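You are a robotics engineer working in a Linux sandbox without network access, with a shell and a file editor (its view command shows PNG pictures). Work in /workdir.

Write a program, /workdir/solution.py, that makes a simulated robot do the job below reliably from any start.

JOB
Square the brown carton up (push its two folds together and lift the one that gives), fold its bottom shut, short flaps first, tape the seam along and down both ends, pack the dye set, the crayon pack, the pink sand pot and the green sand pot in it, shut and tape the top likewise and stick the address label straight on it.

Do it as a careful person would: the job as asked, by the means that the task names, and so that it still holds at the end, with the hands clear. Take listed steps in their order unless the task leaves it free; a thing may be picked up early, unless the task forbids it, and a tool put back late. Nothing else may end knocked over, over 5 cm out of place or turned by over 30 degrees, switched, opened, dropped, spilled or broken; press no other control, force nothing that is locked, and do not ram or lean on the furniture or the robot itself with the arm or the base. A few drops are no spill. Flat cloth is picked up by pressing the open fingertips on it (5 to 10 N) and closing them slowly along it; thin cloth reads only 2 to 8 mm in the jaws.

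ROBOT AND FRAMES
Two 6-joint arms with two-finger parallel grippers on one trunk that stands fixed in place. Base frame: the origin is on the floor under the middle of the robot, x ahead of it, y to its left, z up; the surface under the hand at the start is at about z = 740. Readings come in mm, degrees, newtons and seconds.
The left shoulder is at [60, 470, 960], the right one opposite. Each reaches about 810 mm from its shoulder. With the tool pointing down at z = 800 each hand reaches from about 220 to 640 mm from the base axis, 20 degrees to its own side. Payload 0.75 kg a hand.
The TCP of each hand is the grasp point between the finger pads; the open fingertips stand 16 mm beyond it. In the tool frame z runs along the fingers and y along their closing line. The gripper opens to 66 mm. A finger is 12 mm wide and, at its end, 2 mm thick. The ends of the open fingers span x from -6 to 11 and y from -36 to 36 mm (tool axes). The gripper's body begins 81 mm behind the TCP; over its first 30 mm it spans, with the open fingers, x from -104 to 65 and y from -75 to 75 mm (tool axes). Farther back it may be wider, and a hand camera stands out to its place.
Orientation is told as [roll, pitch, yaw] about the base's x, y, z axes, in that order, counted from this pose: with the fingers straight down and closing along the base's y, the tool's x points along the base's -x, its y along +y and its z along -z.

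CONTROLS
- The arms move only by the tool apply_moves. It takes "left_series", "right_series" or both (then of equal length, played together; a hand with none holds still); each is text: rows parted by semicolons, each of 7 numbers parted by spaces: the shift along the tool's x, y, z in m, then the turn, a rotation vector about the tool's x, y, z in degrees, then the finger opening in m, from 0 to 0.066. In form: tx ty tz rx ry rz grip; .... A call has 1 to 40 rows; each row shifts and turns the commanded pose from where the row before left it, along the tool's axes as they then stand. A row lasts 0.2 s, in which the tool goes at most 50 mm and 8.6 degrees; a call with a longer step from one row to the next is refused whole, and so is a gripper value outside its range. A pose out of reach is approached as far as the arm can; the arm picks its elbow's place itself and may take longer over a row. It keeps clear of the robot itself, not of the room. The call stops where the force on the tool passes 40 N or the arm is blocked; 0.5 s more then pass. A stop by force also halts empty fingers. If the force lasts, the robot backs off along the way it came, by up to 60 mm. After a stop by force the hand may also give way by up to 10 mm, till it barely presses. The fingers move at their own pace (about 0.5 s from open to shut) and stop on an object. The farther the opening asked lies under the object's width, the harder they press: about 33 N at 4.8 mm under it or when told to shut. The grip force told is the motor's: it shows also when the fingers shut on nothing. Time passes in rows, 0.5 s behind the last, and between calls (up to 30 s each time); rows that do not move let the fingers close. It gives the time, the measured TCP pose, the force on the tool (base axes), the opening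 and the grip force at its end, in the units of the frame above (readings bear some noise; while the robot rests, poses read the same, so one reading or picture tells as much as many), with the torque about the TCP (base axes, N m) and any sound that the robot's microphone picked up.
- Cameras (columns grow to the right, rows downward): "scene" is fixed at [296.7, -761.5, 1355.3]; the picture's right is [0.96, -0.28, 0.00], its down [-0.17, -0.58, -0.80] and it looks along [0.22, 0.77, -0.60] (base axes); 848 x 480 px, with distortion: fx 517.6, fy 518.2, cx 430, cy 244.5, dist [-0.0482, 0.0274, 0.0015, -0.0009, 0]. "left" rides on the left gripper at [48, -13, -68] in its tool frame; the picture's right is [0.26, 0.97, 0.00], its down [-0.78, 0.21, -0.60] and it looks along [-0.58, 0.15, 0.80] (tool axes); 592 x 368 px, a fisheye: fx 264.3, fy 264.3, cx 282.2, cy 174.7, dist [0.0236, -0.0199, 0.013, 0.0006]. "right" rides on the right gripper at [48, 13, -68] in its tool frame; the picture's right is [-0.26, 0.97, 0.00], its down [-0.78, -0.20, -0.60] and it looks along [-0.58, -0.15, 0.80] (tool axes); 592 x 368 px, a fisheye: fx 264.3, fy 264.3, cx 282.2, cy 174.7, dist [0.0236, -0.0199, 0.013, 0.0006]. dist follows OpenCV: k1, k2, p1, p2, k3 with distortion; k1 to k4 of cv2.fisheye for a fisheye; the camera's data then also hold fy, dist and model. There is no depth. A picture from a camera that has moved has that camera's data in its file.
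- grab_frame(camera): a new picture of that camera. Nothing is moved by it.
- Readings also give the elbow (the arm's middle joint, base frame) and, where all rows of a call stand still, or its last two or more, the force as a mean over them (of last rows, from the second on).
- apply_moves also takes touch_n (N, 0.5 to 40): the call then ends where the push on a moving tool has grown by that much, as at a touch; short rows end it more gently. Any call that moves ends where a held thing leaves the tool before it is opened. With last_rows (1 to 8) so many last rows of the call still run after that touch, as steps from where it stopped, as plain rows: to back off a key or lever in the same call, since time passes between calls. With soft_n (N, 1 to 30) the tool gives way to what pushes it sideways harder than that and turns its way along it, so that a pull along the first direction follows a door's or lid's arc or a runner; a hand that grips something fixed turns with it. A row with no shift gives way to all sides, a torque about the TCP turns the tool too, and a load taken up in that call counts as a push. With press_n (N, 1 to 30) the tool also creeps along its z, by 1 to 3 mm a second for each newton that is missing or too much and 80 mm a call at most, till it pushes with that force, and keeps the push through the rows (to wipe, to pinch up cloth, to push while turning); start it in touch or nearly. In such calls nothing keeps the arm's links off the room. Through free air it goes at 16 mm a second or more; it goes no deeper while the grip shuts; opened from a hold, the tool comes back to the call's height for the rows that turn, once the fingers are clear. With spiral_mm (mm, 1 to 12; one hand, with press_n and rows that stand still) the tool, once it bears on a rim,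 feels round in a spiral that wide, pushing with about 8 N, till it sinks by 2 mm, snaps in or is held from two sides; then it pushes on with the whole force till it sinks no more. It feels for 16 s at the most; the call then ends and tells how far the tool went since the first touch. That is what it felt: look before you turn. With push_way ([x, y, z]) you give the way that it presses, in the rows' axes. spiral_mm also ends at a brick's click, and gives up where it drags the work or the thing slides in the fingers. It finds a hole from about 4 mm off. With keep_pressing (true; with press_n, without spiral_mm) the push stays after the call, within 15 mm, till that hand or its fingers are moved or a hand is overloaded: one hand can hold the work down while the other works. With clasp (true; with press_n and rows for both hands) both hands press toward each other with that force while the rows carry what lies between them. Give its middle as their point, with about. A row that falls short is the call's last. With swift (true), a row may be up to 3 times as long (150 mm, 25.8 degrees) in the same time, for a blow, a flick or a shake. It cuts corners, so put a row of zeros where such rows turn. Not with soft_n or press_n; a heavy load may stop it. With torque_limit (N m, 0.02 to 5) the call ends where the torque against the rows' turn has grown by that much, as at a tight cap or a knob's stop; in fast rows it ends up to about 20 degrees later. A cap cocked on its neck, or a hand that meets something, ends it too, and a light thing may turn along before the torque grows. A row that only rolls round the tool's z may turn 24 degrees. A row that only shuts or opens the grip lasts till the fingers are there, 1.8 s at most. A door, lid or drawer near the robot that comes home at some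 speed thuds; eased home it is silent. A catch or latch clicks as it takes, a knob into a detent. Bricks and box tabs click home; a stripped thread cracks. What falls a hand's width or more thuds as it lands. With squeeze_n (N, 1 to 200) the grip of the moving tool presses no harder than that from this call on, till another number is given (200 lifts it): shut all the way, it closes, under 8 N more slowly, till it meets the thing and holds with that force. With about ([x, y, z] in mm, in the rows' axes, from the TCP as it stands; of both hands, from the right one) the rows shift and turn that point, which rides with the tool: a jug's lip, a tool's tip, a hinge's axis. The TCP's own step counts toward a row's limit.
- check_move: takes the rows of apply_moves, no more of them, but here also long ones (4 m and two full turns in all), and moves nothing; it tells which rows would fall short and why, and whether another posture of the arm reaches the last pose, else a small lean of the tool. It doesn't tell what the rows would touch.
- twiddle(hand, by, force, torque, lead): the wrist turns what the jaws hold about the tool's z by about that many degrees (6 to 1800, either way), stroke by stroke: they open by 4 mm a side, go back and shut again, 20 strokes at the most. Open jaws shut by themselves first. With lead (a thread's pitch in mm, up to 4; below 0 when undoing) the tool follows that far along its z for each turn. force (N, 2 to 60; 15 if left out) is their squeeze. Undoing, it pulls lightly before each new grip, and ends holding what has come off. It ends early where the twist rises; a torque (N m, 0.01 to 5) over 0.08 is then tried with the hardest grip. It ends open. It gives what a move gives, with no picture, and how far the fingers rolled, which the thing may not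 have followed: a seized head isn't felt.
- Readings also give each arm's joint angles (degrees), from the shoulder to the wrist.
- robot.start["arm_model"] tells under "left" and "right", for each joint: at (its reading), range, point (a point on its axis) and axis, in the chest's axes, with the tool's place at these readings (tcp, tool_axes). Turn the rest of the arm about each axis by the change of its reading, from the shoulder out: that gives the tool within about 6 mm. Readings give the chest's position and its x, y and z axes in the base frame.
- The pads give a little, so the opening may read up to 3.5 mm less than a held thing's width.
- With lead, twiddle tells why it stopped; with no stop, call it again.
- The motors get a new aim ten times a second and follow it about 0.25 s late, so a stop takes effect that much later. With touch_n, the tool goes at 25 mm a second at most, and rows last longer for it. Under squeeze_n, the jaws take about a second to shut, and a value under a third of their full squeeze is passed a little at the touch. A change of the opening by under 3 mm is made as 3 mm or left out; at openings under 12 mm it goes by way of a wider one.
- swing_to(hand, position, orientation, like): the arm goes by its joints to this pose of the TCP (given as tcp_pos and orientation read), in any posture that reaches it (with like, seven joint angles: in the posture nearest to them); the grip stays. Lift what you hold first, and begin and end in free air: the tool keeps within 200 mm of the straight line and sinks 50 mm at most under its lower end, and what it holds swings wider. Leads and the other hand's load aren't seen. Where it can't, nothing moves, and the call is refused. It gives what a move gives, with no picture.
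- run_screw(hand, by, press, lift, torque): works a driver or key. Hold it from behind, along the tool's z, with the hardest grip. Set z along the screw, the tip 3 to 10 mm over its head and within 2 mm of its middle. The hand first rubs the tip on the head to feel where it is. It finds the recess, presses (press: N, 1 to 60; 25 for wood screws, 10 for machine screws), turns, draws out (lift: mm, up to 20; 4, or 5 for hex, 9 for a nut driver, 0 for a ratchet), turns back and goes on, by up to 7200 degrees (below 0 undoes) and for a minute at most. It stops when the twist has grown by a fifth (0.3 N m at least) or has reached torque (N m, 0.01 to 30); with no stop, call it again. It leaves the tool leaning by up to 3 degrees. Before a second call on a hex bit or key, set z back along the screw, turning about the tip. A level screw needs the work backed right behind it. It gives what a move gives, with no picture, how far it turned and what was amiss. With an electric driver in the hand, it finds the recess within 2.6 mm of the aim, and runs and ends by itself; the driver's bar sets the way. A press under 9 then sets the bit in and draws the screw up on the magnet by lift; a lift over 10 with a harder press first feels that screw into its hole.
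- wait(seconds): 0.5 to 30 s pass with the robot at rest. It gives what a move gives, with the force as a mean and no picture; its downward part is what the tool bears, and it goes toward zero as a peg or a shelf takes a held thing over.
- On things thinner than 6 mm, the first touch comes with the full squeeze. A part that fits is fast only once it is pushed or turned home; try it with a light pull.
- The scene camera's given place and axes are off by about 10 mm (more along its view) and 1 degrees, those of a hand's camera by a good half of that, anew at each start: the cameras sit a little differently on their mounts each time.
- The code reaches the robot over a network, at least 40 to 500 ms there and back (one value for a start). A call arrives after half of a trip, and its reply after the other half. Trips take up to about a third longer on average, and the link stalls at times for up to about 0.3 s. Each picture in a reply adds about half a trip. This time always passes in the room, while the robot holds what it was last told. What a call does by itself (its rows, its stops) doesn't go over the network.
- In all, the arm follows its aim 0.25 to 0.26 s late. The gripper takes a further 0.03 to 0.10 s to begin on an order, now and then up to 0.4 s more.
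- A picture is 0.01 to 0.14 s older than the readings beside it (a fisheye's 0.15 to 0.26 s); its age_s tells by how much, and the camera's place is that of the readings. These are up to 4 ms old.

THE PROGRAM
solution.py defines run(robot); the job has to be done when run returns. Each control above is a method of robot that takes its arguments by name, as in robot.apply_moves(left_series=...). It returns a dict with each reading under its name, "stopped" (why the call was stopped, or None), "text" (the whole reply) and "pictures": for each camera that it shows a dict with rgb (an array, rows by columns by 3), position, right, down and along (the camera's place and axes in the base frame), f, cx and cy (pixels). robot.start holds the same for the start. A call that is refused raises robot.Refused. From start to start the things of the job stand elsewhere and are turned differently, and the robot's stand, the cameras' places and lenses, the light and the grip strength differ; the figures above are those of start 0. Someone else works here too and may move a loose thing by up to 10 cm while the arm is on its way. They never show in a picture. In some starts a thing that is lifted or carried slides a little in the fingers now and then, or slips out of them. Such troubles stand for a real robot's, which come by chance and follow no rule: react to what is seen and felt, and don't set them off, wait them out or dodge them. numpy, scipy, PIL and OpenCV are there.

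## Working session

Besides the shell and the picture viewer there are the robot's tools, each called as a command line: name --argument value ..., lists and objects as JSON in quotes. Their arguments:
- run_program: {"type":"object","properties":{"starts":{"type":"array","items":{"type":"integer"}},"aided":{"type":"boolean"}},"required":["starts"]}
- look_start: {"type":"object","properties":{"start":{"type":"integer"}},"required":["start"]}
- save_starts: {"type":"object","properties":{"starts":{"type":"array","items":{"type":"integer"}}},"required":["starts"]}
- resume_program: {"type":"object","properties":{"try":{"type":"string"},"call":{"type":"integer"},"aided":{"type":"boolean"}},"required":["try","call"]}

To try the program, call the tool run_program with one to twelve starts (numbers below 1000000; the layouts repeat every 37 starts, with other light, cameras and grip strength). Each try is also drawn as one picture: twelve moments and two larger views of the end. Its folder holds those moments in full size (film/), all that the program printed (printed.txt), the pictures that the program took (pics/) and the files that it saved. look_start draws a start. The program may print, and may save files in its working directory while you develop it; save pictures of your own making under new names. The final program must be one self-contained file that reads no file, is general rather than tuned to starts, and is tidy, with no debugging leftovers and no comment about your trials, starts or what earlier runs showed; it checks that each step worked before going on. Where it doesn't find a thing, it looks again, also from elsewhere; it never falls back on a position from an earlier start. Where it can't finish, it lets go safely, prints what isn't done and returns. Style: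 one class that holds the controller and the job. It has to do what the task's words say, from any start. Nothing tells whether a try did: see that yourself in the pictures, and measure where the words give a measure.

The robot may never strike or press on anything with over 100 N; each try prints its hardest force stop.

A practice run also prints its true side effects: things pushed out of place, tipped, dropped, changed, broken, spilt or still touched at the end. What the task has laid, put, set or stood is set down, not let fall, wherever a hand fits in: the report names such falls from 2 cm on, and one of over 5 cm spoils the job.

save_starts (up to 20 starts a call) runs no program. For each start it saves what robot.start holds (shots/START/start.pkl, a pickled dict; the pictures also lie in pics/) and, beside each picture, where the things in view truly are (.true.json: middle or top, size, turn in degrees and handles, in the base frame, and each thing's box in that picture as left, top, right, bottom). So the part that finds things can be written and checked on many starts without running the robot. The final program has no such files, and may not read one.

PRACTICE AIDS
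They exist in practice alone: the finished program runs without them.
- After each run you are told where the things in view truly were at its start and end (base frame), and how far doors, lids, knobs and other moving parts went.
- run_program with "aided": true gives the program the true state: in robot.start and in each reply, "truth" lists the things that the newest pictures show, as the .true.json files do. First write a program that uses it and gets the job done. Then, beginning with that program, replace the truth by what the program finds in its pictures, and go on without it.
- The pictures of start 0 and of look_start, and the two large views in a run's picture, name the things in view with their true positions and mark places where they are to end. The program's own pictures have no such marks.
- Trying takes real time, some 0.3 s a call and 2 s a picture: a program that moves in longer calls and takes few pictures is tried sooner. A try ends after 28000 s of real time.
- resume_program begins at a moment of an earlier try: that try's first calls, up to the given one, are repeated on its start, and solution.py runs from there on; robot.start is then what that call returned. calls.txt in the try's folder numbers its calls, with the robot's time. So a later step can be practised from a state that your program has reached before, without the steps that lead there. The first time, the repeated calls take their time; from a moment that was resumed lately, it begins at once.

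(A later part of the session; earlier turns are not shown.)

run_program --starts '[260,261,262,264,265,267,268,269,272,273,283,255]' --aided true

```text
start 260: the program ran to its end; ended at 1363 s after 588 calls; force stops 0; side effects: none; picture: runs/092_start260/film.png
truly, at the start (base frame, mm): brown carton middle [412.0, -152.0, 742.0], turned -95.0 degrees; dye set middle [480.0, 259.0, 756.0], turned 137.0 degrees; brown carton inside top [370.0, -149.0, 818.0], turned -95.0 degrees; crayon pack middle [339.0, 110.0, 751.0], turned -112.0 degrees; sand pot middle [483.0, 127.0, 759.0], turned 9.0 degrees; sand pot middle [347.0, 278.0, 759.0], turned 121.0 degrees; address label middle [601.0, 114.0, 815.0], turned -89.0 degrees; brown carton left bottom flap middle [333.0, -111.0, 748.0], turned to 0.0 degrees (shut 90.0, open 0.0); brown carton front bottom flap middle [326.0, -145.0, 742.0], turned to 0.0 degrees (shut 90.0, open 0.0); brown carton left wall middle [415.0, -117.0, 748.0], turned to 2.0 degrees (shut 90.0, open 0.0); brown carton left top flap middle [497.0, -124.0, 748.0], turned to 0.0 degrees (shut 90.0, open 0.0); brown carton front top flap middle [498.0, -159.0, 742.0], turned to 0.0 degrees (shut 90.0, open 0.0); brown carton back bottom flap middle [314.0, -295.0, 751.0], turned to 0.0 degrees (shut 90.0, open 0.0); brown carton back wall middle [400.0, -302.0, 751.0], turned to 178.0 degrees (shut 90.0, open 0.0); brown carton right bottom flap middle [315.0, -330.0, 744.0], turned to -0.0 degrees (shut 90.0, open 0.0); brown carton right wall middle [397.0, -337.0, 744.0], turned to 2.0 degrees (shut 90.0, open 0.0)
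truly, at the end (base frame, mm): brown carton middle [456.0, 3.0, 790.0], turned -81.0 degrees; address label middle [349.0, -14.0, 840.0], turned -170.0 degrees; brown carton right wall middle [398.0, -123.0, 790.0], turned to 87.4 degrees (shut 90.0, open 0.0); brown carton right top flap middle [391.0, -85.0, 832.0], turned to 93.9 degrees (shut 90.0, open 0.0); brown carton left top flap middle [370.0, 61.0, 834.0], turned to 90.7 degrees (shut 90.0, open 0.0); brown carton left wall middle [363.0, 98.0, 790.0], turned to 87.4 degrees (shut 90.0, open 0.0); red tape gun middle [445.0, -544.0, 769.0], turned 10.0 degrees; brown carton back top flap middle [343.0, -22.0, 838.0], turned to 90.4 degrees (shut 90.0, open 0.0); brown carton right bottom flap middle [391.0, -85.0, 745.0], turned to 89.7 degrees (shut 90.0, open 0.0); brown carton front top flap middle [418.0, -3.0, 838.0], turned to 90.3 degrees (shut 90.0, open 0.0); brown carton back wall middle [305.0, -28.0, 790.0], turned to 92.6 degrees (shut 90.0, open 0.0); label feeder middle [627.0, 115.0, 777.0], turned -89.0 degrees; leaflet middle [760.0, -188.0, 873.0], turned -81.0 degrees
truly, parts that move: brown carton left bottom flap turns from 90 (shut) to 0 (open) degrees: 0 at the start, 0 to 151 on the way, 89.7 at the end; brown carton front bottom flap turns from 90 (shut) to 0 (open) degrees: 0 at the start, -2.3 to 90.4 on the way, 90 at the end; brown carton left wall turns from 90 (shut) to 0 (open) degrees: 2 at the start, 2 to 104.1 on the way, 87.4 at the end; brown carton left top flap turns from 90 (shut) to 0 (open) degrees: 0 at the start, -1.5 to 147.5 on the way, 90.7 at the end; brown carton front top flap turns from 90 (shut) to 0 (open) degrees: 0 at the start, -0.3 to 90.4 on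 the way, 90.3 at the end; brown carton back bottom flap turns from 90 (shut) to 0 (open) degrees: 0 at the start, -8.6 to 90.4 on the way, 90 at the end; brown carton back wall turns from 90 (shut) to 0 (open) degrees: 178 at the start, 75.9 to 178 on the way, 92.6 at the end; brown carton right bottom flap turns from 90 (shut) to 0 (open) degrees: -0 at the start, -0 to 154.3 on the way, 89.7 at the end

start 261: the program ran to its end; ended at 1753 s after 705 calls; force stops 0; side effects: none; picture: runs/092_start261/film.png
truly, at the start (base frame, mm): brown carton middle [455.0, -197.0, 742.0], turned -110.0 degrees; dye set middle [570.0, -16.0, 756.0], turned 3.0 degrees; brown carton inside top [415.0, -183.0, 818.0], turned -110.0 degrees; crayon pack middle [441.0, 72.0, 751.0], turned 169.0 degrees; sand pot middle [358.0, 229.0, 759.0], turned -61.0 degrees; sand pot middle [319.0, 110.0, 759.0], turned -34.0 degrees; address label middle [555.0, 90.0, 815.0], turned -90.0 degrees; brown carton back bottom flap middle [324.0, -309.0, 751.0], turned to 0.0 degrees (shut 90.0, open 0.0); brown carton front bottom flap middle [374.0, -168.0, 742.0], turned to 0.0 degrees (shut 90.0, open 0.0); brown carton left bottom flap middle [389.0, -136.0, 748.0], turned to 0.0 degrees (shut 90.0, open 0.0); brown carton back wall middle [405.0, -338.0, 751.0], turned to 178.0 degrees (shut 90.0, open 0.0); brown carton left wall middle [467.0, -164.0, 748.0], turned to 2.0 degrees (shut 90.0, open 0.0); brown carton right bottom flap middle [315.0, -344.0, 744.0], turned to -0.0 degrees (shut 90.0, open 0.0); brown carton right wall middle [393.0, -371.0, 744.0], turned to 2.0 degrees (shut 90.0, open 0.0); brown carton back top flap middle [486.0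, -367.0, 751.0], turned to 0.0 degrees (shut 90.0, open 0.0); brown carton front top flap middle [536.0, -226.0, 742.0], turned to 0.0 degrees (shut 90.0, open 0.0)
truly, at the end (base frame, mm): brown carton middle [426.0, 0.0, 790.0], turned -77.0 degrees; address label middle [555.0, 90.0, 815.0], turned -90.0 degrees; brown carton left top flap middle [337.0, 52.0, 834.0], turned to 90.5 degrees (shut 90.0, open 0.0); brown carton left wall middle [326.0, 88.0, 790.0], turned to 87.6 degrees (shut 90.0, open 0.0); brown carton right top flap middle [367.0, -93.0, 832.0], turned to 93.7 degrees (shut 90.0, open 0.0); brown carton right wall middle [377.0, -129.0, 790.0], turned to 87.6 degrees (shut 90.0, open 0.0); brown carton back top flap middle [315.0, -32.0, 838.0], turned to 90.4 degrees (shut 90.0, open 0.0); brown carton front top flap middle [389.0, -9.0, 838.0], turned to 90.3 degrees (shut 90.0, open 0.0); brown carton back wall middle [278.0, -41.0, 790.0], turned to 92.4 degrees (shut 90.0, open 0.0); label feeder middle [581.0, 90.0, 777.0], turned -90.0 degrees; red tape gun middle [436.0, -594.0, 769.0], turned 11.0 degrees
truly, parts that move: brown carton back bottom flap turns from 90 (shut) to 0 (open) degrees: 0 at the start, -14 to 90.4 on the way, 90 at the end; brown carton front bottom flap turns from 90 (shut) to 0 (open) degrees: 0 at the start, -1.5 to 90.4 on the way, 90 at the end; brown carton left bottom flap turns from 90 (shut) to 0 (open) degrees: 0 at the start, -0.1 to 156.4 on the way, 89.7 at the end; brown carton back wall turns from 90 (shut) to 0 (open) degrees: 178 at the start, 73.4 to 178 on the way, 92.4 at the end; brown carton left wall turns from 90 (shut) to 0 (open) degrees: 2 at the start, 2 to 106.6 on the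 way, 87.6 at the end; brown carton right bottom flap turns from 90 (shut) to 0 (open) degrees: -0 at the start, -0.1 to 154.9 on the way, 89.7 at the end; brown carton right wall turns from 90 (shut) to 0 (open) degrees: 2 at the start, 2 to 106.6 on the way, 87.6 at the end; brown carton back top flap turns from 90 (shut) to 0 (open) degrees: 0 at the start, -1.1 to 90.4 on the way, 90.4 at the end

start 262: the program ran to its end; ended at 1501 s after 769 calls; force stops 0; side effects: none; picture: runs/092_start262/film.png
truly, at the start (base frame, mm): brown carton middle [445.0, -247.0, 742.0], turned -67.0 degrees; dye set middle [317.0, -10.0, 756.0], turned -91.0 degrees; brown carton inside top [406.0, -263.0, 818.0], turned -67.0 degrees; crayon pack middle [439.0, -27.0, 751.0], turned 150.0 degrees; sand pot middle [367.0, 145.0, 759.0], turned -46.0 degrees; sand pot middle [286.0, 94.0, 759.0], turned -68.0 degrees; address label middle [600.0, 49.0, 815.0], turned -67.0 degrees; brown carton left bottom flap middle [355.0, -246.0, 748.0], turned to 0.0 degrees (shut 90.0, open 0.0); brown carton front bottom flap middle [365.0, -280.0, 742.0], turned to 0.0 degrees (shut 90.0, open 0.0); brown carton left wall middle [431.0, -214.0, 748.0], turned to 2.0 degrees (shut 90.0, open 0.0); brown carton back bottom flap middle [422.0, -418.0, 751.0], turned to 0.0 degrees (shut 90.0, open 0.0); brown carton left top flap middle [507.0, -183.0, 748.0], turned to 0.0 degrees (shut 90.0, open 0.0); brown carton front top flap middle [524.0, -213.0, 742.0], turned to 0.0 degrees (shut 90.0, open 0.0); brown carton back wall middle [502.0, -385.0, 751.0], turned to 178.0 degrees (shut 90.0, open 0.0); label feeder middle [624.0, 59.0, 777.0], turned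 -67.0 degrees; brown carton back top flap middle [582.0, -352.0, 751.0], turned to 0.0 degrees (shut 90.0, open 0.0)
truly, at the end (base frame, mm): brown carton middle [456.0, -6.0, 790.0], turned -83.0 degrees; address label middle [350.0, -22.0, 840.0], turned 8.0 degrees; brown carton right top flap middle [387.0, -92.0, 832.0], turned to 93.7 degrees (shut 90.0, open 0.0); brown carton right wall middle [393.0, -129.0, 790.0], turned to 87.5 degrees (shut 90.0, open 0.0); brown carton left wall middle [367.0, 93.0, 790.0], turned to 87.5 degrees (shut 90.0, open 0.0); brown carton left top flap middle [373.0, 55.0, 834.0], turned to 90.1 degrees (shut 90.0, open 0.0); brown carton back top flap middle [342.0, -26.0, 838.0], turned to 90.3 degrees (shut 90.0, open 0.0); brown carton front top flap middle [418.0, -10.0, 838.0], turned to 90.3 degrees (shut 90.0, open 0.0); brown carton back wall middle [304.0, -30.0, 790.0], turned to 92.5 degrees (shut 90.0, open 0.0); red tape gun middle [459.0, -655.0, 769.0], turned 14.0 degrees; label feeder middle [624.0, 59.0, 777.0], turned -67.0 degrees; leaflet middle [804.0, -365.0, 873.0], turned -85.0 degrees
truly, parts that move: brown carton left bottom flap turns from 90 (shut) to 0 (open) degrees: 0 at the start, 0 to 156.8 on the way, 89.7 at the end; brown carton front bottom flap turns from 90 (shut) to 0 (open) degrees: 0 at the start, -1.3 to 90.5 on the way, 90 at the end; brown carton left wall turns from 90 (shut) to 0 (open) degrees: 2 at the start, 2 to 104.1 on the way, 87.5 at the end; brown carton back bottom flap turns from 90 (shut) to 0 (open) degrees: 0 at the start, -9.5 to 90.5 on the way, 90 at the end; brown carton left top flap turns from 90 (shut) to 0 (open) degrees: 0 at the start, -1.7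 to 147.5 on the way, 90.1 at the end; brown carton front top flap turns from 90 (shut) to 0 (open) degrees: 0 at the start, -0.1 to 90.4 on the way, 90.3 at the end; brown carton back wall turns from 90 (shut) to 0 (open) degrees: 178 at the start, 75.9 to 178 on the way, 92.5 at the end; brown carton back top flap turns from 90 (shut) to 0 (open) degrees: 0 at the start, -2.9 to 90.4 on the way, 90.3 at the end

start 264: the program ran to its end; ended at 1271 s after 579 calls; force stops 0; side effects: none; picture: runs/092_start264/film.png
truly, at the start (base frame, mm): brown carton middle [480.0, -151.0, 742.0], turned -113.0 degrees; dye set middle [445.0, 104.0, 756.0], turned -112.0 degrees; brown carton inside top [441.0, -134.0, 818.0], turned -113.0 degrees; crayon pack middle [461.0, 228.0, 751.0], turned 71.0 degrees; sand pot middle [372.0, 226.0, 759.0], turned 120.0 degrees; sand pot middle [431.0, 345.0, 759.0], turned -105.0 degrees; address label middle [634.0, 144.0, 815.0], turned -117.0 degrees; brown carton front bottom flap middle [400.0, -116.0, 742.0], turned to 0.0 degrees (shut 90.0, open 0.0); brown carton left bottom flap middle [418.0, -86.0, 748.0], turned to 0.0 degrees (shut 90.0, open 0.0); brown carton back bottom flap middle [341.0, -254.0, 751.0], turned to 0.0 degrees (shut 90.0, open 0.0); brown carton left wall middle [493.0, -118.0, 748.0], turned to 2.0 degrees (shut 90.0, open 0.0); brown carton back wall middle [420.0, -288.0, 751.0], turned to 178.0 degrees (shut 90.0, open 0.0); brown carton left top flap middle [569.0, -151.0, 748.0], turned to 0.0 degrees (shut 90.0, open 0.0); brown carton front top flap middle [559.0, -185.0, 742.0], turned to 0.0 degrees (shut 90.0, open 0.0); brown carton back top flap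 middle [500.0, -322.0, 751.0], turned to 0.0 degrees (shut 90.0, open 0.0); label feeder middle [657.0, 132.0, 777.0], turned -117.0 degrees
truly, at the end (base frame, mm): brown carton middle [454.0, 12.0, 790.0], turned -79.0 degrees; address label middle [349.0, -20.0, 840.0], turned -171.0 degrees; brown carton right wall middle [401.0, -115.0, 790.0], turned to 87.4 degrees (shut 90.0, open 0.0); brown carton right top flap middle [392.0, -78.0, 832.0], turned to 93.8 degrees (shut 90.0, open 0.0); red tape gun middle [490.0, -496.0, 769.0], turned 10.0 degrees; brown carton left top flap middle [367.0, 67.0, 834.0], turned to 90.8 degrees (shut 90.0, open 0.0); brown carton left wall middle [358.0, 104.0, 790.0], turned to 87.4 degrees (shut 90.0, open 0.0); brown carton back top flap middle [342.0, -16.0, 838.0], turned to 90.4 degrees (shut 90.0, open 0.0); brown carton right bottom flap middle [392.0, -78.0, 745.0], turned to 89.7 degrees (shut 90.0, open 0.0); brown carton front top flap middle [417.0, 5.0, 838.0], turned to 90.3 degrees (shut 90.0, open 0.0); brown carton back wall middle [305.0, -23.0, 790.0], turned to 92.6 degrees (shut 90.0, open 0.0); label feeder middle [657.0, 132.0, 777.0], turned -117.0 degrees
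truly, parts that move: brown carton front bottom flap turns from 90 (shut) to 0 (open) degrees: 0 at the start, -1.5 to 90.4 on the way, 90 at the end; brown carton left bottom flap turns from 90 (shut) to 0 (open) degrees: 0 at the start, 0 to 150.9 on the way, 89.7 at the end; brown carton back bottom flap turns from 90 (shut) to 0 (open) degrees: 0 at the start, -9.5 to 90.4 on the way, 90 at the end; brown carton left wall turns from 90 (shut) to 0 (open) degrees: 2 at the start, 2 to 104.7 on the way, 87.4 at the end; brown carton back wall turns from 90 (shut) to 0 (open) degrees: 178 at the start, 75.3 to 178 on the way, 92.6 at the end; brown carton left top flap turns from 90 (shut) to 0 (open) degrees: 0 at the start, -1.9 to 147.5 on the way, 90.8 at the end; brown carton front top flap turns from 90 (shut) to 0 (open) degrees: 0 at the start, 0 to 90.4 on the way, 90.3 at the end; brown carton back top flap turns from 90 (shut) to 0 (open) degrees: 0 at the start, -2.7 to 90.4 on the way, 90.4 at the end

start 265: the program ran to its end; ended at 1288 s after 559 calls; force stops 0; side effects: none; picture: runs/092_start265/film.png
truly, at the start (base frame, mm): brown carton middle [478.0, -139.0, 742.0], turned -80.0 degrees; dye set middle [471.0, 307.0, 756.0], turned 132.0 degrees; brown carton inside top [437.0, -146.0, 818.0], turned -80.0 degrees; crayon pack middle [353.0, 101.0, 751.0], turned 8.0 degrees; sand pot middle [354.0, 189.0, 759.0], turned -13.0 degrees; sand pot middle [494.0, 72.0, 759.0], turned -82.0 degrees; address label middle [642.0, 158.0, 815.0], turned -104.0 degrees; brown carton left bottom flap middle [391.0, -118.0, 748.0], turned to 0.0 degrees (shut 90.0, open 0.0); brown carton front bottom flap middle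 [393.0, -154.0, 742.0], turned to 0.0 degrees (shut 90.0, open 0.0); brown carton left wall middle [472.0, -104.0, 748.0], turned to 2.0 degrees (shut 90.0, open 0.0); brown carton back bottom flap middle [419.0, -301.0, 751.0], turned to 0.0 degrees (shut 90.0, open 0.0); brown carton left top flap middle [553.0, -90.0, 748.0], turned to 0.0 degrees (shut 90.0, open 0.0); brown carton back wall middle [504.0, -286.0, 751.0], turned to 178.0 degrees (shut 90.0, open 0.0); brown carton front top flap middle [563.0, -124.0, 742.0], turned to 0.0 degrees (shut 90.0, open 0.0); brown carton right bottom flap middle [429.0, -335.0, 744.0], turned to -0.0 degrees (shut 90.0, open 0.0); brown carton right wall middle [511.0, -321.0, 744.0], turned to 2.0 degrees (shut 90.0, open 0.0)
truly, at the end (base frame, mm): brown carton middle [454.0, 10.0, 790.0], turned -79.0 degrees; address label middle [348.0, -20.0, 840.0], turned -169.0 degrees; brown carton right top flap middle [393.0, -81.0, 832.0], turned to 93.8 degrees (shut 90.0, open 0.0); brown carton right wall middle [402.0, -119.0, 790.0], turned to 87.4 degrees (shut 90.0, open 0.0); brown carton left top flap middle [366.0, 64.0, 834.0], turned to 90.6 degrees (shut 90.0, open 0.0); brown carton left wall middle [357.0, 101.0, 790.0], turned to 87.4 degrees (shut 90.0, open 0.0); red tape gun middle [499.0, -545.0, 769.0], turned 11.0 degrees; brown carton back top flap middle [342.0, -20.0, 838.0], turned to 90.4 degrees (shut 90.0, open 0.0); brown carton right bottom flap middle [393.0, -81.0, 745.0], turned to 89.7 degrees (shut 90.0, open 0.0); brown carton front top flap middle [417.0, 2.0, 838.0], turned to 90.3 degrees (shut 90.0, open 0.0); brown carton back wall middle [305.0, -27.0, 790.0], turned to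 92.6 degrees (shut 90.0, open 0.0); label feeder middle [667.0, 152.0, 777.0], turned -104.0 degrees
truly, parts that move: brown carton left bottom flap turns from 90 (shut) to 0 (open) degrees: 0 at the start, 0 to 154.6 on the way, 89.7 at the end; brown carton front bottom flap turns from 90 (shut) to 0 (open) degrees: 0 at the start, -1.5 to 90.4 on the way, 90 at the end; brown carton left wall turns from 90 (shut) to 0 (open) degrees: 2 at the start, 2 to 103.8 on the way, 87.4 at the end; brown carton back bottom flap turns from 90 (shut) to 0 (open) degrees: 0 at the start, -8.4 to 90.5 on the way, 90 at the end; brown carton left top flap turns from 90 (shut) to 0 (open) degrees: 0 at the start, -1.4 to 147.4 on the way, 90.6 at the end; brown carton back wall turns from 90 (shut) to 0 (open) degrees: 178 at the start, 76.2 to 178 on the way, 92.6 at the end; brown carton front top flap turns from 90 (shut) to 0 (open) degrees: 0 at the start, -0.2 to 90.4 on the way, 90.3 at the end; brown carton right bottom flap turns from 90 (shut) to 0 (open) degrees: -0 at the start, -0 to 154.8 on the way, 89.7 at the end

start 267: the program ran to its end; ended at 1290 s after 582 calls; force stops 0; side effects: none; picture: runs/092_start267/film.png
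truly, at the start (base frame, mm): brown carton middle [410.0, -125.0, 742.0], turned -90.0 degrees; dye set middle [307.0, 108.0, 756.0], turned -90.0 degrees; brown carton inside top [368.0, -125.0, 818.0], turned -90.0 degrees; crayon pack middle [401.0, 52.0, 751.0], turned 14.0 degrees; sand pot middle [334.0, 235.0, 759.0], turned 51.0 degrees; sand pot middle [442.0, 179.0, 759.0], turned -70.0 degrees; address label middle [555.0, 140.0, 815.0], turned -90.0 degrees; brown carton left bottom flap middle [328.0, -90.0, 748.0], turned to 0.0 degrees (shut 90.0, open 0.0); brown carton front bottom flap middle [324.0, -125.0, 742.0], turned to 0.0 degrees (shut 90.0, open 0.0); brown carton left wall middle [410.0, -90.0, 748.0], turned to 2.0 degrees (shut 90.0, open 0.0); brown carton back bottom flap middle [324.0, -275.0, 751.0], turned to 0.0 degrees (shut 90.0, open 0.0); brown carton left top flap middle [492.0, -90.0, 748.0], turned to 0.0 degrees (shut 90.0, open 0.0); brown carton back wall middle [410.0, -275.0, 751.0], turned to 178.0 degrees (shut 90.0, open 0.0); brown carton front top flap middle [496.0, -125.0, 742.0], turned to 0.0 degrees (shut 90.0, open 0.0); brown carton back top flap middle [496.0, -275.0, 751.0], turned to 0.0 degrees (shut 90.0, open 0.0); label feeder middle [581.0, 140.0, 777.0], turned -90.0 degrees
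truly, at the end (base frame, mm): brown carton middle [451.0, 12.0, 790.0], turned -81.0 degrees; address label middle [341.0, -11.0, 840.0], turned -171.0 degrees; brown carton right wall middle [392.0, -113.0, 790.0], turned to 87.5 degrees (shut 90.0, open 0.0); brown carton right top flap middle [385.0, -76.0, 832.0], turned to 93.7 degrees (shut 90.0, open 0.0); brown carton left top flap middle [365.0, 71.0, 834.0], turned to 90.3 degrees (shut 90.0, open 0.0); brown carton left wall middle [358.0, 108.0, 790.0], turned to 87.5 degrees (shut 90.0, open 0.0); red tape gun middle [442.0, -546.0, 769.0], turned 11.0 degrees; label feeder middle [581.0, 140.0, 777.0], turned -90.0 degrees; brown carton back top flap middle [338.0, -12.0, 838.0], turned to 90.4 degrees (shut 90.0, open 0.0); brown carton right bottom flap middle [385.0, -76.0, 745.0], turned to 89.7 degrees (shut 90.0, open 0.0); brown carton front top flap middle [413.0, 7.0, 838.0], turned to 90.3 degrees (shut 90.0, open 0.0); brown carton back wall middle [300.0, -17.0, 790.0], turned to 92.5 degrees (shut 90.0, open 0.0); brown carton back bottom flap middle [338.0, -12.0, 742.0], turned to 90.0 degrees (shut 90.0, open 0.0)
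truly, parts that move: brown carton left bottom flap turns from 90 (shut) to 0 (open) degrees: 0 at the start, 0 to 150.6 on the way, 89.7 at the end; brown carton front bottom flap turns from 90 (shut) to 0 (open) degrees: 0 at the start, -2 to 90.4 on the way, 90 at the end; brown carton left wall turns from 90 (shut) to 0 (open) degrees: 2 at the start, 2 to 103 on the way, 87.5 at the end; brown carton back bottom flap turns from 90 (shut) to 0 (open) degrees: 0 at the start, -10.9 to 90.5 on the way, 90 at the end; brown carton left top flap turns from 90 (shut) to 0 (open) degrees: 0 at the start, -4.3 to 147.5 on the way, 90.3 at the end; brown carton back wall turns from 90 (shut) to 0 (open) degrees: 178 at the start, 77 to 178 on the way, 92.5 at the end; brown carton front top flap turns from 90 (shut) to 0 (open) degrees: 0 at the start, -0.8 to 90.4 on the way, 90.3 at the end; brown carton back top flap turns from 90 (shut) to 0 (open) degrees: 0 at the start, -2.7 to 90.4 on the way, 90.4 at the end

start 268: the program ran to its end; ended at 1200 s after 593 calls; force stops 0; side effects: none; picture: runs/092_start268/film.png
truly, at the start (base frame, mm): brown carton middle [437.0, -64.0, 742.0], turned -93.0 degrees; dye set middle [321.0, 134.0, 756.0], turned 102.0 degrees; brown carton inside top [395.0, -62.0, 818.0], turned -93.0 degrees; crayon pack middle [460.0, 193.0, 751.0], turned 107.0 degrees; sand pot middle [335.0, 304.0, 759.0], turned -78.0 degrees; sand pot middle [422.0, 339.0, 759.0], turned -13.0 degrees; address label middle [611.0, 151.0, 815.0], turned -103.0 degrees; brown carton left bottom flap middle [356.0, -25.0, 748.0], turned to 0.0 degrees (shut 90.0, open 0.0); brown carton front bottom flap middle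 [351.0, -60.0, 742.0], turned to 0.0 degrees (shut 90.0, open 0.0); brown carton left wall middle [439.0, -29.0, 748.0], turned to 2.0 degrees (shut 90.0, open 0.0); brown carton back bottom flap middle [343.0, -210.0, 751.0], turned to 0.0 degrees (shut 90.0, open 0.0); brown carton left top flap middle [521.0, -33.0, 748.0], turned to 0.0 degrees (shut 90.0, open 0.0); brown carton front top flap middle [523.0, -69.0, 742.0], turned to 0.0 degrees (shut 90.0, open 0.0); brown carton back wall middle [429.0, -214.0, 751.0], turned to 178.0 degrees (shut 90.0, open 0.0); brown carton back top flap middle [515.0, -218.0, 751.0], turned to 0.0 degrees (shut 90.0, open 0.0); label feeder middle [637.0, 145.0, 777.0], turned -103.0 degrees
truly, at the end (base frame, mm): brown carton middle [447.0, 12.0, 790.0], turned -79.0 degrees; address label middle [341.0, -20.0, 840.0], turned -168.0 degrees; red tape gun middle [440.0, -492.0, 769.0], turned 11.0 degrees; brown carton right top flap middle [386.0, -79.0, 832.0], turned to 93.9 degrees (shut 90.0, open 0.0); brown carton right wall middle [395.0, -116.0, 790.0], turned to 87.4 degrees (shut 90.0, open 0.0); brown carton left top flap middle [360.0, 66.0, 834.0], turned to 90.7 degrees (shut 90.0, open 0.0); brown carton left wall middle [350.0, 104.0, 790.0], turned to 87.4 degrees (shut 90.0, open 0.0); brown carton back top flap middle [335.0, -17.0, 838.0], turned to 90.4 degrees (shut 90.0, open 0.0); brown carton right bottom flap middle [386.0, -79.0, 745.0], turned to 89.7 degrees (shut 90.0, open 0.0); brown carton front top flap middle [410.0, 5.0, 838.0], turned to 90.3 degrees (shut 90.0, open 0.0); brown carton back wall middle [298.0, -24.0, 790.0], turned to 92.6 degrees (shut 90.0, open 0.0); label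 feeder middle [637.0, 145.0, 777.0], turned -103.0 degrees
truly, parts that move: brown carton left bottom flap turns from 90 (shut) to 0 (open) degrees: 0 at the start, 0 to 151.3 on the way, 89.7 at the end; brown carton front bottom flap turns from 90 (shut) to 0 (open) degrees: 0 at the start, -1.2 to 90.4 on the way, 90 at the end; brown carton left wall turns from 90 (shut) to 0 (open) degrees: 2 at the start, 2 to 103.7 on the way, 87.4 at the end; brown carton back bottom flap turns from 90 (shut) to 0 (open) degrees: 0 at the start, -11.5 to 90.4 on the way, 90 at the end; brown carton left top flap turns from 90 (shut) to 0 (open) degrees: 0 at the start, -1.3 to 147.5 on the way, 90.7 at the end; brown carton front top flap turns from 90 (shut) to 0 (open) degrees: 0 at the start, -0.1 to 90.4 on the way, 90.3 at the end; brown carton back wall turns from 90 (shut) to 0 (open) degrees: 178 at the start, 76.3 to 178 on the way, 92.6 at the end; brown carton back top flap turns from 90 (shut) to 0 (open) degrees: 0 at the start, -2.2 to 90.4 on the way, 90.4 at the end

start 269: the program ran to its end; ended at 1213 s after 577 calls; force stops 0; side effects: none; picture: runs/092_start269/film.png
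truly, at the start (base frame, mm): brown carton middle [347.0, -218.0, 742.0], turned -89.0 degrees; dye set middle [237.0, 104.0, 756.0], turned 91.0 degrees; brown carton inside top [304.0, -218.0, 818.0], turned -89.0 degrees; crayon pack middle [348.0, 289.0, 751.0], turned 154.0 degrees; sand pot middle [359.0, 71.0, 759.0], turned -28.0 degrees; sand pot middle [421.0, 174.0, 759.0], turned 160.0 degrees; address label middle [535.0, 58.0, 815.0], turned -63.0 degrees; brown carton left wall middle [346.0, -183.0, 748.0], turned to 2.0 degrees (shut 90.0, open 0.0); brown carton left top flap middle [428.0, -182.0, 748.0], turned to 0.0 degrees (shut 90.0, open 0.0); brown carton front top flap middle [433.0, -217.0, 742.0], turned to 0.0 degrees (shut 90.0, open 0.0); brown carton left bottom flap middle [264.0, -184.0, 748.0], turned to 0.0 degrees (shut 90.0, open 0.0); brown carton front bottom flap middle [260.0, -219.0, 742.0], turned to 0.0 degrees (shut 90.0, open 0.0); brown carton back wall middle [349.0, -368.0, 751.0], turned to 178.0 degrees (shut 90.0, open 0.0); brown carton back top flap middle [435.0, -367.0, 751.0], turned to 0.0 degrees (shut 90.0, open 0.0); brown carton back bottom flap middle [262.0, -369.0, 751.0], turned to 0.0 degrees (shut 90.0, open 0.0); brown carton right wall middle [349.0, -403.0, 744.0], turned to 2.0 degrees (shut 90.0, open 0.0)
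truly, at the end (base frame, mm): brown carton middle [433.0, -32.0, 790.0], turned -81.0 degrees; address label middle [323.0, -57.0, 840.0], turned -170.0 degrees; brown carton right top flap middle [367.0, -120.0, 832.0], turned to 93.7 degrees (shut 90.0, open 0.0); brown carton right wall middle [374.0, -157.0, 790.0], turned to 87.4 degrees (shut 90.0, open 0.0); brown carton back top flap middle [320.0, -56.0, 838.0], turned to 90.4 degrees (shut 90.0, open 0.0); brown carton front top flap middle [395.0, -38.0, 838.0], turned to 90.3 degrees (shut 90.0, open 0.0); brown carton left wall middle [340.0, 64.0, 790.0], turned to 87.4 degrees (shut 90.0, open 0.0); brown carton left top flap middle [347.0, 26.0, 834.0], turned to 90.4 degrees (shut 90.0, open 0.0); red tape gun middle [396.0, -601.0, 769.0], turned 8.0 degrees; brown carton back wall middle [282.0, -62.0, 790.0], turned to 92.6 degrees (shut 90.0, open 0.0); label feeder middle [558.0, 70.0, 777.0], turned -63.0 degrees; leaflet middle [770.0, -326.0, 873.0], turned -78.0 degrees
truly, parts that move: brown carton left wall turns from 90 (shut) to 0 (open) degrees: 2 at the start, 2 to 104.8 on the way, 87.4 at the end; brown carton left top flap turns from 90 (shut) to 0 (open) degrees: 0 at the start, -1.7 to 147.5 on the way, 90.4 at the end; brown carton front top flap turns from 90 (shut) to 0 (open) degrees: 0 at the start, 0 to 90.4 on the way, 90.3 at the end; brown carton left bottom flap turns from 90 (shut) to 0 (open) degrees: 0 at the start, 0 to 156.5 on the way, 89.7 at the end; brown carton front bottom flap turns from 90 (shut) to 0 (open) degrees: 0 at the start, -1.1 to 90.5 on the way, 90 at the end; brown carton back wall turns from 90 (shut) to 0 (open) degrees: 178 at the start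, 75.2 to 178 on the way, 92.6 at the end; brown carton back top flap turns from 90 (shut) to 0 (open) degrees: 0 at the start, -3.2 to 90.4 on the way, 90.4 at the end; brown carton back bottom flap turns from 90 (shut) to 0 (open) degrees: 0 at the start, -14.4 to 90.5 on the way, 90 at the end

start 272: the program ran to its end; ended at 1244 s after 570 calls; force stops 0; side effects: none; picture: runs/092_start272/film.png
truly, at the start (base frame, mm): brown carton middle [341.0, -85.0, 742.0], turned -91.0 degrees; dye set middle [307.0, 91.0, 756.0], turned 5.0 degrees; brown carton inside top [299.0, -84.0, 818.0], turned -91.0 degrees; crayon pack middle [332.0, 319.0, 751.0], turned 116.0 degrees; sand pot middle [348.0, 181.0, 759.0], turned -3.0 degrees; sand pot middle [525.0, 30.0, 759.0], turned -3.0 degrees; address label middle [440.0, 242.0, 815.0], turned -106.0 degrees; brown carton left bottom flap middle [259.0, -48.0, 748.0], turned to 0.0 degrees (shut 90.0, open 0.0); brown carton left wall middle [341.0, -50.0, 748.0], turned to 2.0 degrees (shut 90.0, open 0.0); brown carton front bottom flap middle [254.0, -83.0, 742.0], turned to 0.0 degrees (shut 90.0, open 0.0); label feeder middle [465.0, 235.0, 777.0], turned -106.0 degrees; brown carton left top flap middle [424.0, -51.0, 748.0], turned to 0.0 degrees (shut 90.0, open 0.0); brown carton front top flap middle [427.0, -86.0, 742.0], turned to 0.0 degrees (shut 90.0, open 0.0); brown carton back bottom flap middle [251.0, -233.0, 751.0], turned to 0.0 degrees (shut 90.0, open 0.0); brown carton back wall middle [338.0, -235.0, 751.0], turned to 178.0 degrees (shut 90.0, open 0.0); brown carton back top flap middle [424.0, -236.0, 751.0], turned to 0.0 degrees (shut 90.0, open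 0.0)
truly, at the end (base frame, mm): brown carton middle [442.0, -27.0, 790.0], turned -78.0 degrees; address label middle [336.0, -58.0, 840.0], turned -168.0 degrees; label feeder middle [465.0, 235.0, 777.0], turned -106.0 degrees; brown carton right top flap middle [382.0, -119.0, 832.0], turned to 93.2 degrees (shut 90.0, open 0.0); brown carton right wall middle [391.0, -156.0, 790.0], turned to 87.4 degrees (shut 90.0, open 0.0); red tape gun middle [444.0, -544.0, 769.0], turned 10.0 degrees; brown carton back top flap middle [331.0, -58.0, 838.0], turned to 90.4 degrees (shut 90.0, open 0.0); brown carton front top flap middle [405.0, -36.0, 838.0], turned to 90.3 degrees (shut 90.0, open 0.0); brown carton left wall middle [344.0, 63.0, 790.0], turned to 87.4 degrees (shut 90.0, open 0.0); brown carton left top flap middle [354.0, 26.0, 834.0], turned to 90.5 degrees (shut 90.0, open 0.0); brown carton back wall middle [293.0, -66.0, 790.0], turned to 92.6 degrees (shut 90.0, open 0.0); leaflet middle [768.0, -170.0, 873.0], turned -102.0 degrees
truly, parts that move: brown carton left bottom flap turns from 90 (shut) to 0 (open) degrees: 0 at the start, 0 to 153.1 on the way, 89.7 at the end; brown carton left wall turns from 90 (shut) to 0 (open) degrees: 2 at the start, 2 to 103.7 on the way, 87.4 at the end; brown carton front bottom flap turns from 90 (shut) to 0 (open) degrees: 0 at the start, -1.5 to 90.4 on the way, 90 at the end; brown carton left top flap turns from 90 (shut) to 0 (open) degrees: 0 at the start, -1.8 to 147.5 on the way, 90.5 at the end; brown carton front top flap turns from 90 (shut) to 0 (open) degrees: 0 at the start, 0 to 90.4 on the way, 90.3 at the end; brown carton back bottom flap turns from 90 (shut) to 0 (open) degrees: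 0 at the start, -9 to 90.4 on the way, 90 at the end; brown carton back wall turns from 90 (shut) to 0 (open) degrees: 178 at the start, 76.3 to 178 on the way, 92.6 at the end; brown carton back top flap turns from 90 (shut) to 0 (open) degrees: 0 at the start, -2.1 to 90.4 on the way, 90.4 at the end

start 273: the program ran to its end; ended at 1188 s after 559 calls; force stops 0; side effects: none; picture: runs/092_start273/film.png
truly, at the start (base frame, mm): brown carton middle [471.0, -189.0, 742.0], turned -79.0 degrees; dye set middle [358.0, 236.0, 756.0], turned -60.0 degrees; brown carton inside top [429.0, -197.0, 818.0], turned -79.0 degrees; crayon pack middle [518.0, 30.0, 751.0], turned 146.0 degrees; sand pot middle [392.0, 17.0, 759.0], turned 129.0 degrees; sand pot middle [472.0, 137.0, 759.0], turned -106.0 degrees; address label middle [633.0, 94.0, 815.0], turned -105.0 degrees; brown carton back bottom flap middle [414.0, -352.0, 751.0], turned to 0.0 degrees (shut 90.0, open 0.0); brown carton back wall middle [499.0, -336.0, 751.0], turned to 178.0 degrees (shut 90.0, open 0.0); brown carton front bottom flap middle [386.0, -205.0, 742.0], turned to 0.0 degrees (shut 90.0, open 0.0); brown carton left bottom flap middle [383.0, -170.0, 748.0], turned to 0.0 degrees (shut 90.0, open 0.0); brown carton left wall middle [464.0, -154.0, 748.0], turned to 2.0 degrees (shut 90.0, open 0.0); brown carton right bottom flap middle [425.0, -386.0, 744.0], turned to -0.0 degrees (shut 90.0, open 0.0); brown carton right wall middle [506.0, -371.0, 744.0], turned to 2.0 degrees (shut 90.0, open 0.0); brown carton back top flap middle [584.0, -320.0, 751.0], turned to 0.0 degrees (shut 90.0, open 0.0); brown carton front top flap middle [556.0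, -173.0, 742.0], turned to 0.0 degrees (shut 90.0, open 0.0)
truly, at the end (base frame, mm): brown carton middle [449.0, 12.0, 790.0], turned -78.0 degrees; address label middle [345.0, -17.0, 840.0], turned -168.0 degrees; brown carton right top flap middle [389.0, -80.0, 832.0], turned to 93.8 degrees (shut 90.0, open 0.0); brown carton right wall middle [398.0, -117.0, 790.0], turned to 87.4 degrees (shut 90.0, open 0.0); brown carton left wall middle [350.0, 101.0, 790.0], turned to 87.4 degrees (shut 90.0, open 0.0); brown carton left top flap middle [360.0, 64.0, 834.0], turned to 90.7 degrees (shut 90.0, open 0.0); brown carton back top flap middle [337.0, -19.0, 838.0], turned to 90.4 degrees (shut 90.0, open 0.0); brown carton right bottom flap middle [389.0, -80.0, 745.0], turned to 89.7 degrees (shut 90.0, open 0.0); red tape gun middle [492.0, -594.0, 769.0], turned 10.0 degrees; brown carton front top flap middle [411.0, 3.0, 838.0], turned to 90.3 degrees (shut 90.0, open 0.0); brown carton back wall middle [300.0, -28.0, 790.0], turned to 92.6 degrees (shut 90.0, open 0.0); label feeder middle [659.0, 88.0, 777.0], turned -105.0 degrees
truly, parts that move: brown carton back bottom flap turns from 90 (shut) to 0 (open) degrees: 0 at the start, -14 to 90.5 on the way, 90 at the end; brown carton back wall turns from 90 (shut) to 0 (open) degrees: 178 at the start, 75.2 to 178 on the way, 92.6 at the end; brown carton front bottom flap turns from 90 (shut) to 0 (open) degrees: 0 at the start, -1.5 to 90.5 on the way, 90 at the end; brown carton left bottom flap turns from 90 (shut) to 0 (open) degrees: 0 at the start, 0 to 157 on the way, 89.7 at the end; brown carton left wall turns from 90 (shut) to 0 (open) degrees: 2 at the start, 2 to 104.8 on the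 way, 87.4 at the end; brown carton right bottom flap turns from 90 (shut) to 0 (open) degrees: -0 at the start, -0 to 155 on the way, 89.7 at the end; brown carton right wall turns from 90 (shut) to 0 (open) degrees: 2 at the start, 2 to 104.8 on the way, 87.4 at the end; brown carton back top flap turns from 90 (shut) to 0 (open) degrees: 0 at the start, -2.2 to 90.4 on the way, 90.4 at the end

start 283: the program ran to its end; ended at 1391 s after 652 calls; force stops 0; side effects: none; picture: runs/092_start283/film.png
truly, at the start (base frame, mm): brown carton middle [367.0, -237.0, 742.0], turned -97.0 degrees; dye set middle [299.0, -10.0, 756.0], turned 91.0 degrees; brown carton inside top [325.0, -231.0, 818.0], turned -97.0 degrees; crayon pack middle [414.0, -34.0, 751.0], turned 3.0 degrees; sand pot middle [377.0, 95.0, 759.0], turned 100.0 degrees; sand pot middle [446.0, 233.0, 759.0], turned -96.0 degrees; address label middle [522.0, 92.0, 815.0], turned -77.0 degrees; brown carton left wall middle [371.0, -202.0, 748.0], turned to 2.0 degrees (shut 90.0, open 0.0); brown carton left bottom flap middle [290.0, -192.0, 748.0], turned to 0.0 degrees (shut 90.0, open 0.0); brown carton front bottom flap middle [281.0, -226.0, 742.0], turned to 0.0 degrees (shut 90.0, open 0.0); brown carton left top flap middle [453.0, -212.0, 748.0], turned to 0.0 degrees (shut 90.0, open 0.0); brown carton front top flap middle [453.0, -247.0, 742.0], turned to 0.0 degrees (shut 90.0, open 0.0); brown carton back wall middle [348.0, -385.0, 751.0], turned to 178.0 degrees (shut 90.0, open 0.0); brown carton back bottom flap middle [263.0, -375.0, 751.0], turned to 0.0 degrees (shut 90.0, open 0.0); label feeder middle [547.0, 98.0, 777.0], turned -77.0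 degrees; brown carton back top flap middle [434.0, -396.0, 751.0], turned to 0.0 degrees (shut 90.0, open 0.0)
truly, at the end (base frame, mm): brown carton middle [433.0, -40.0, 790.0], turned -82.0 degrees; address label middle [325.0, -54.0, 840.0], turned -173.0 degrees; brown carton right top flap middle [366.0, -127.0, 832.0], turned to 93.1 degrees (shut 90.0, open 0.0); brown carton right wall middle [373.0, -165.0, 790.0], turned to 87.5 degrees (shut 90.0, open 0.0); brown carton back top flap middle [320.0, -62.0, 838.0], turned to 90.3 degrees (shut 90.0, open 0.0); brown carton front top flap middle [395.0, -45.0, 838.0], turned to 90.3 degrees (shut 90.0, open 0.0); red tape gun middle [395.0, -593.0, 769.0], turned 10.0 degrees; brown carton left wall middle [342.0, 57.0, 790.0], turned to 87.5 degrees (shut 90.0, open 0.0); brown carton left top flap middle [349.0, 19.0, 834.0], turned to 90.2 degrees (shut 90.0, open 0.0); label feeder middle [547.0, 98.0, 777.0], turned -77.0 degrees; brown carton back wall middle [282.0, -68.0, 790.0], turned to 92.5 degrees (shut 90.0, open 0.0); leaflet middle [741.0, -370.0, 873.0], turned -89.0 degrees
truly, parts that move: brown carton left wall turns from 90 (shut) to 0 (open) degrees: 2 at the start, 2 to 103.8 on the way, 87.5 at the end; brown carton left bottom flap turns from 90 (shut) to 0 (open) degrees: 0 at the start, 0 to 156.9 on the way, 89.7 at the end; brown carton front bottom flap turns from 90 (shut) to 0 (open) degrees: 0 at the start, -1.2 to 90.5 on the way, 90 at the end; brown carton left top flap turns from 90 (shut) to 0 (open) degrees: 0 at the start, -1.8 to 147.4 on the way, 90.2 at the end; brown carton front top flap turns from 90 (shut) to 0 (open) degrees: 0 at the start, -0.2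 to 90.4 on the way, 90.3 at the end; brown carton back wall turns from 90 (shut) to 0 (open) degrees: 178 at the start, 76.2 to 178 on the way, 92.5 at the end; brown carton back bottom flap turns from 90 (shut) to 0 (open) degrees: 0 at the start, -9 to 90.5 on the way, 90 at the end; brown carton back top flap turns from 90 (shut) to 0 (open) degrees: 0 at the start, -1.4 to 90.4 on the way, 90.3 at the end

start 255: the program ran to its end; ended at 1255 s after 572 calls; force stops 0; side effects: none; picture: runs/092_start255/film.png
truly, at the start (base frame, mm): brown carton middle [499.0, -232.0, 742.0], turned -55.0 degrees; dye set middle [408.0, 227.0, 756.0], turned -44.0 degrees; brown carton inside top [464.0, -256.0, 818.0], turned -55.0 degrees; crayon pack middle [326.0, 100.0, 751.0], turned 170.0 degrees; sand pot middle [399.0, -10.0, 759.0], turned -175.0 degrees; sand pot middle [479.0, 62.0, 759.0], turned 98.0 degrees; address label middle [599.0, -11.0, 815.0], turned -61.0 degrees; brown carton left bottom flap middle [411.0, -250.0, 748.0], turned to 0.0 degrees (shut 90.0, open 0.0); brown carton front bottom flap middle [428.0, -281.0, 742.0], turned to 0.0 degrees (shut 90.0, open 0.0); brown carton left wall middle [479.0, -203.0, 748.0], turned to 2.0 degrees (shut 90.0, open 0.0); label feeder middle [622.0, 2.0, 777.0], turned -61.0 degrees; brown carton left top flap middle [546.0, -156.0, 748.0], turned to 0.0 degrees (shut 90.0, open 0.0); brown carton front top flap middle [569.0, -182.0, 742.0], turned to 0.0 degrees (shut 90.0, open 0.0); brown carton back bottom flap middle [513.0, -404.0, 751.0], turned to 0.0 degrees (shut 90.0, open 0.0); brown carton back wall middle [584.0, -355.0, 751.0], turned to 178.0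 degrees (shut 90.0, open 0.0)
truly, at the end (base frame, mm): brown carton middle [435.0, 4.0, 790.0], turned -78.0 degrees; address label middle [333.0, -20.0, 840.0], turned 13.0 degrees; brown carton right top flap middle [374.0, -88.0, 832.0], turned to 93.5 degrees (shut 90.0, open 0.0); brown carton right wall middle [383.0, -125.0, 790.0], turned to 87.5 degrees (shut 90.0, open 0.0); brown carton left wall middle [337.0, 94.0, 790.0], turned to 87.5 degrees (shut 90.0, open 0.0); brown carton left top flap middle [346.0, 57.0, 834.0], turned to 90.1 degrees (shut 90.0, open 0.0); brown carton back top flap middle [323.0, -27.0, 838.0], turned to 90.3 degrees (shut 90.0, open 0.0); brown carton right bottom flap middle [374.0, -88.0, 745.0], turned to 89.7 degrees (shut 90.0, open 0.0); brown carton front top flap middle [397.0, -4.0, 838.0], turned to 90.3 degrees (shut 90.0, open 0.0); brown carton back wall middle [286.0, -35.0, 790.0], turned to 92.5 degrees (shut 90.0, open 0.0); red tape gun middle [447.0, -641.0, 769.0], turned 11.0 degrees
truly, parts that move: brown carton left bottom flap turns from 90 (shut) to 0 (open) degrees: 0 at the start, 0 to 154.2 on the way, 89.7 at the end; brown carton front bottom flap turns from 90 (shut) to 0 (open) degrees: 0 at the start, -1.5 to 90.4 on the way, 90 at the end; brown carton left wall turns from 90 (shut) to 0 (open) degrees: 2 at the start, 2 to 103.9 on the way, 87.5 at the end; brown carton left top flap turns from 90 (shut) to 0 (open) degrees: 0 at the start, -2 to 147.4 on the way, 90.1 at the end; brown carton front top flap turns from 90 (shut) to 0 (open) degrees: 0 at the start, -0.3 to 90.4 on the way, 90.3 at the end; brown carton back bottom flap turns from 90 (shut) to 0 (open) degrees: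 0 at the start, -11.2 to 90.4 on the way, 90 at the end; brown carton back wall turns from 90 (shut) to 0 (open) degrees: 178 at the start, 76.1 to 178 on the way, 92.5 at the end; brown carton back top flap turns from 90 (shut) to 0 (open) degrees: 0 at the start, -2 to 90.4 on the way, 90.3 at the end
```

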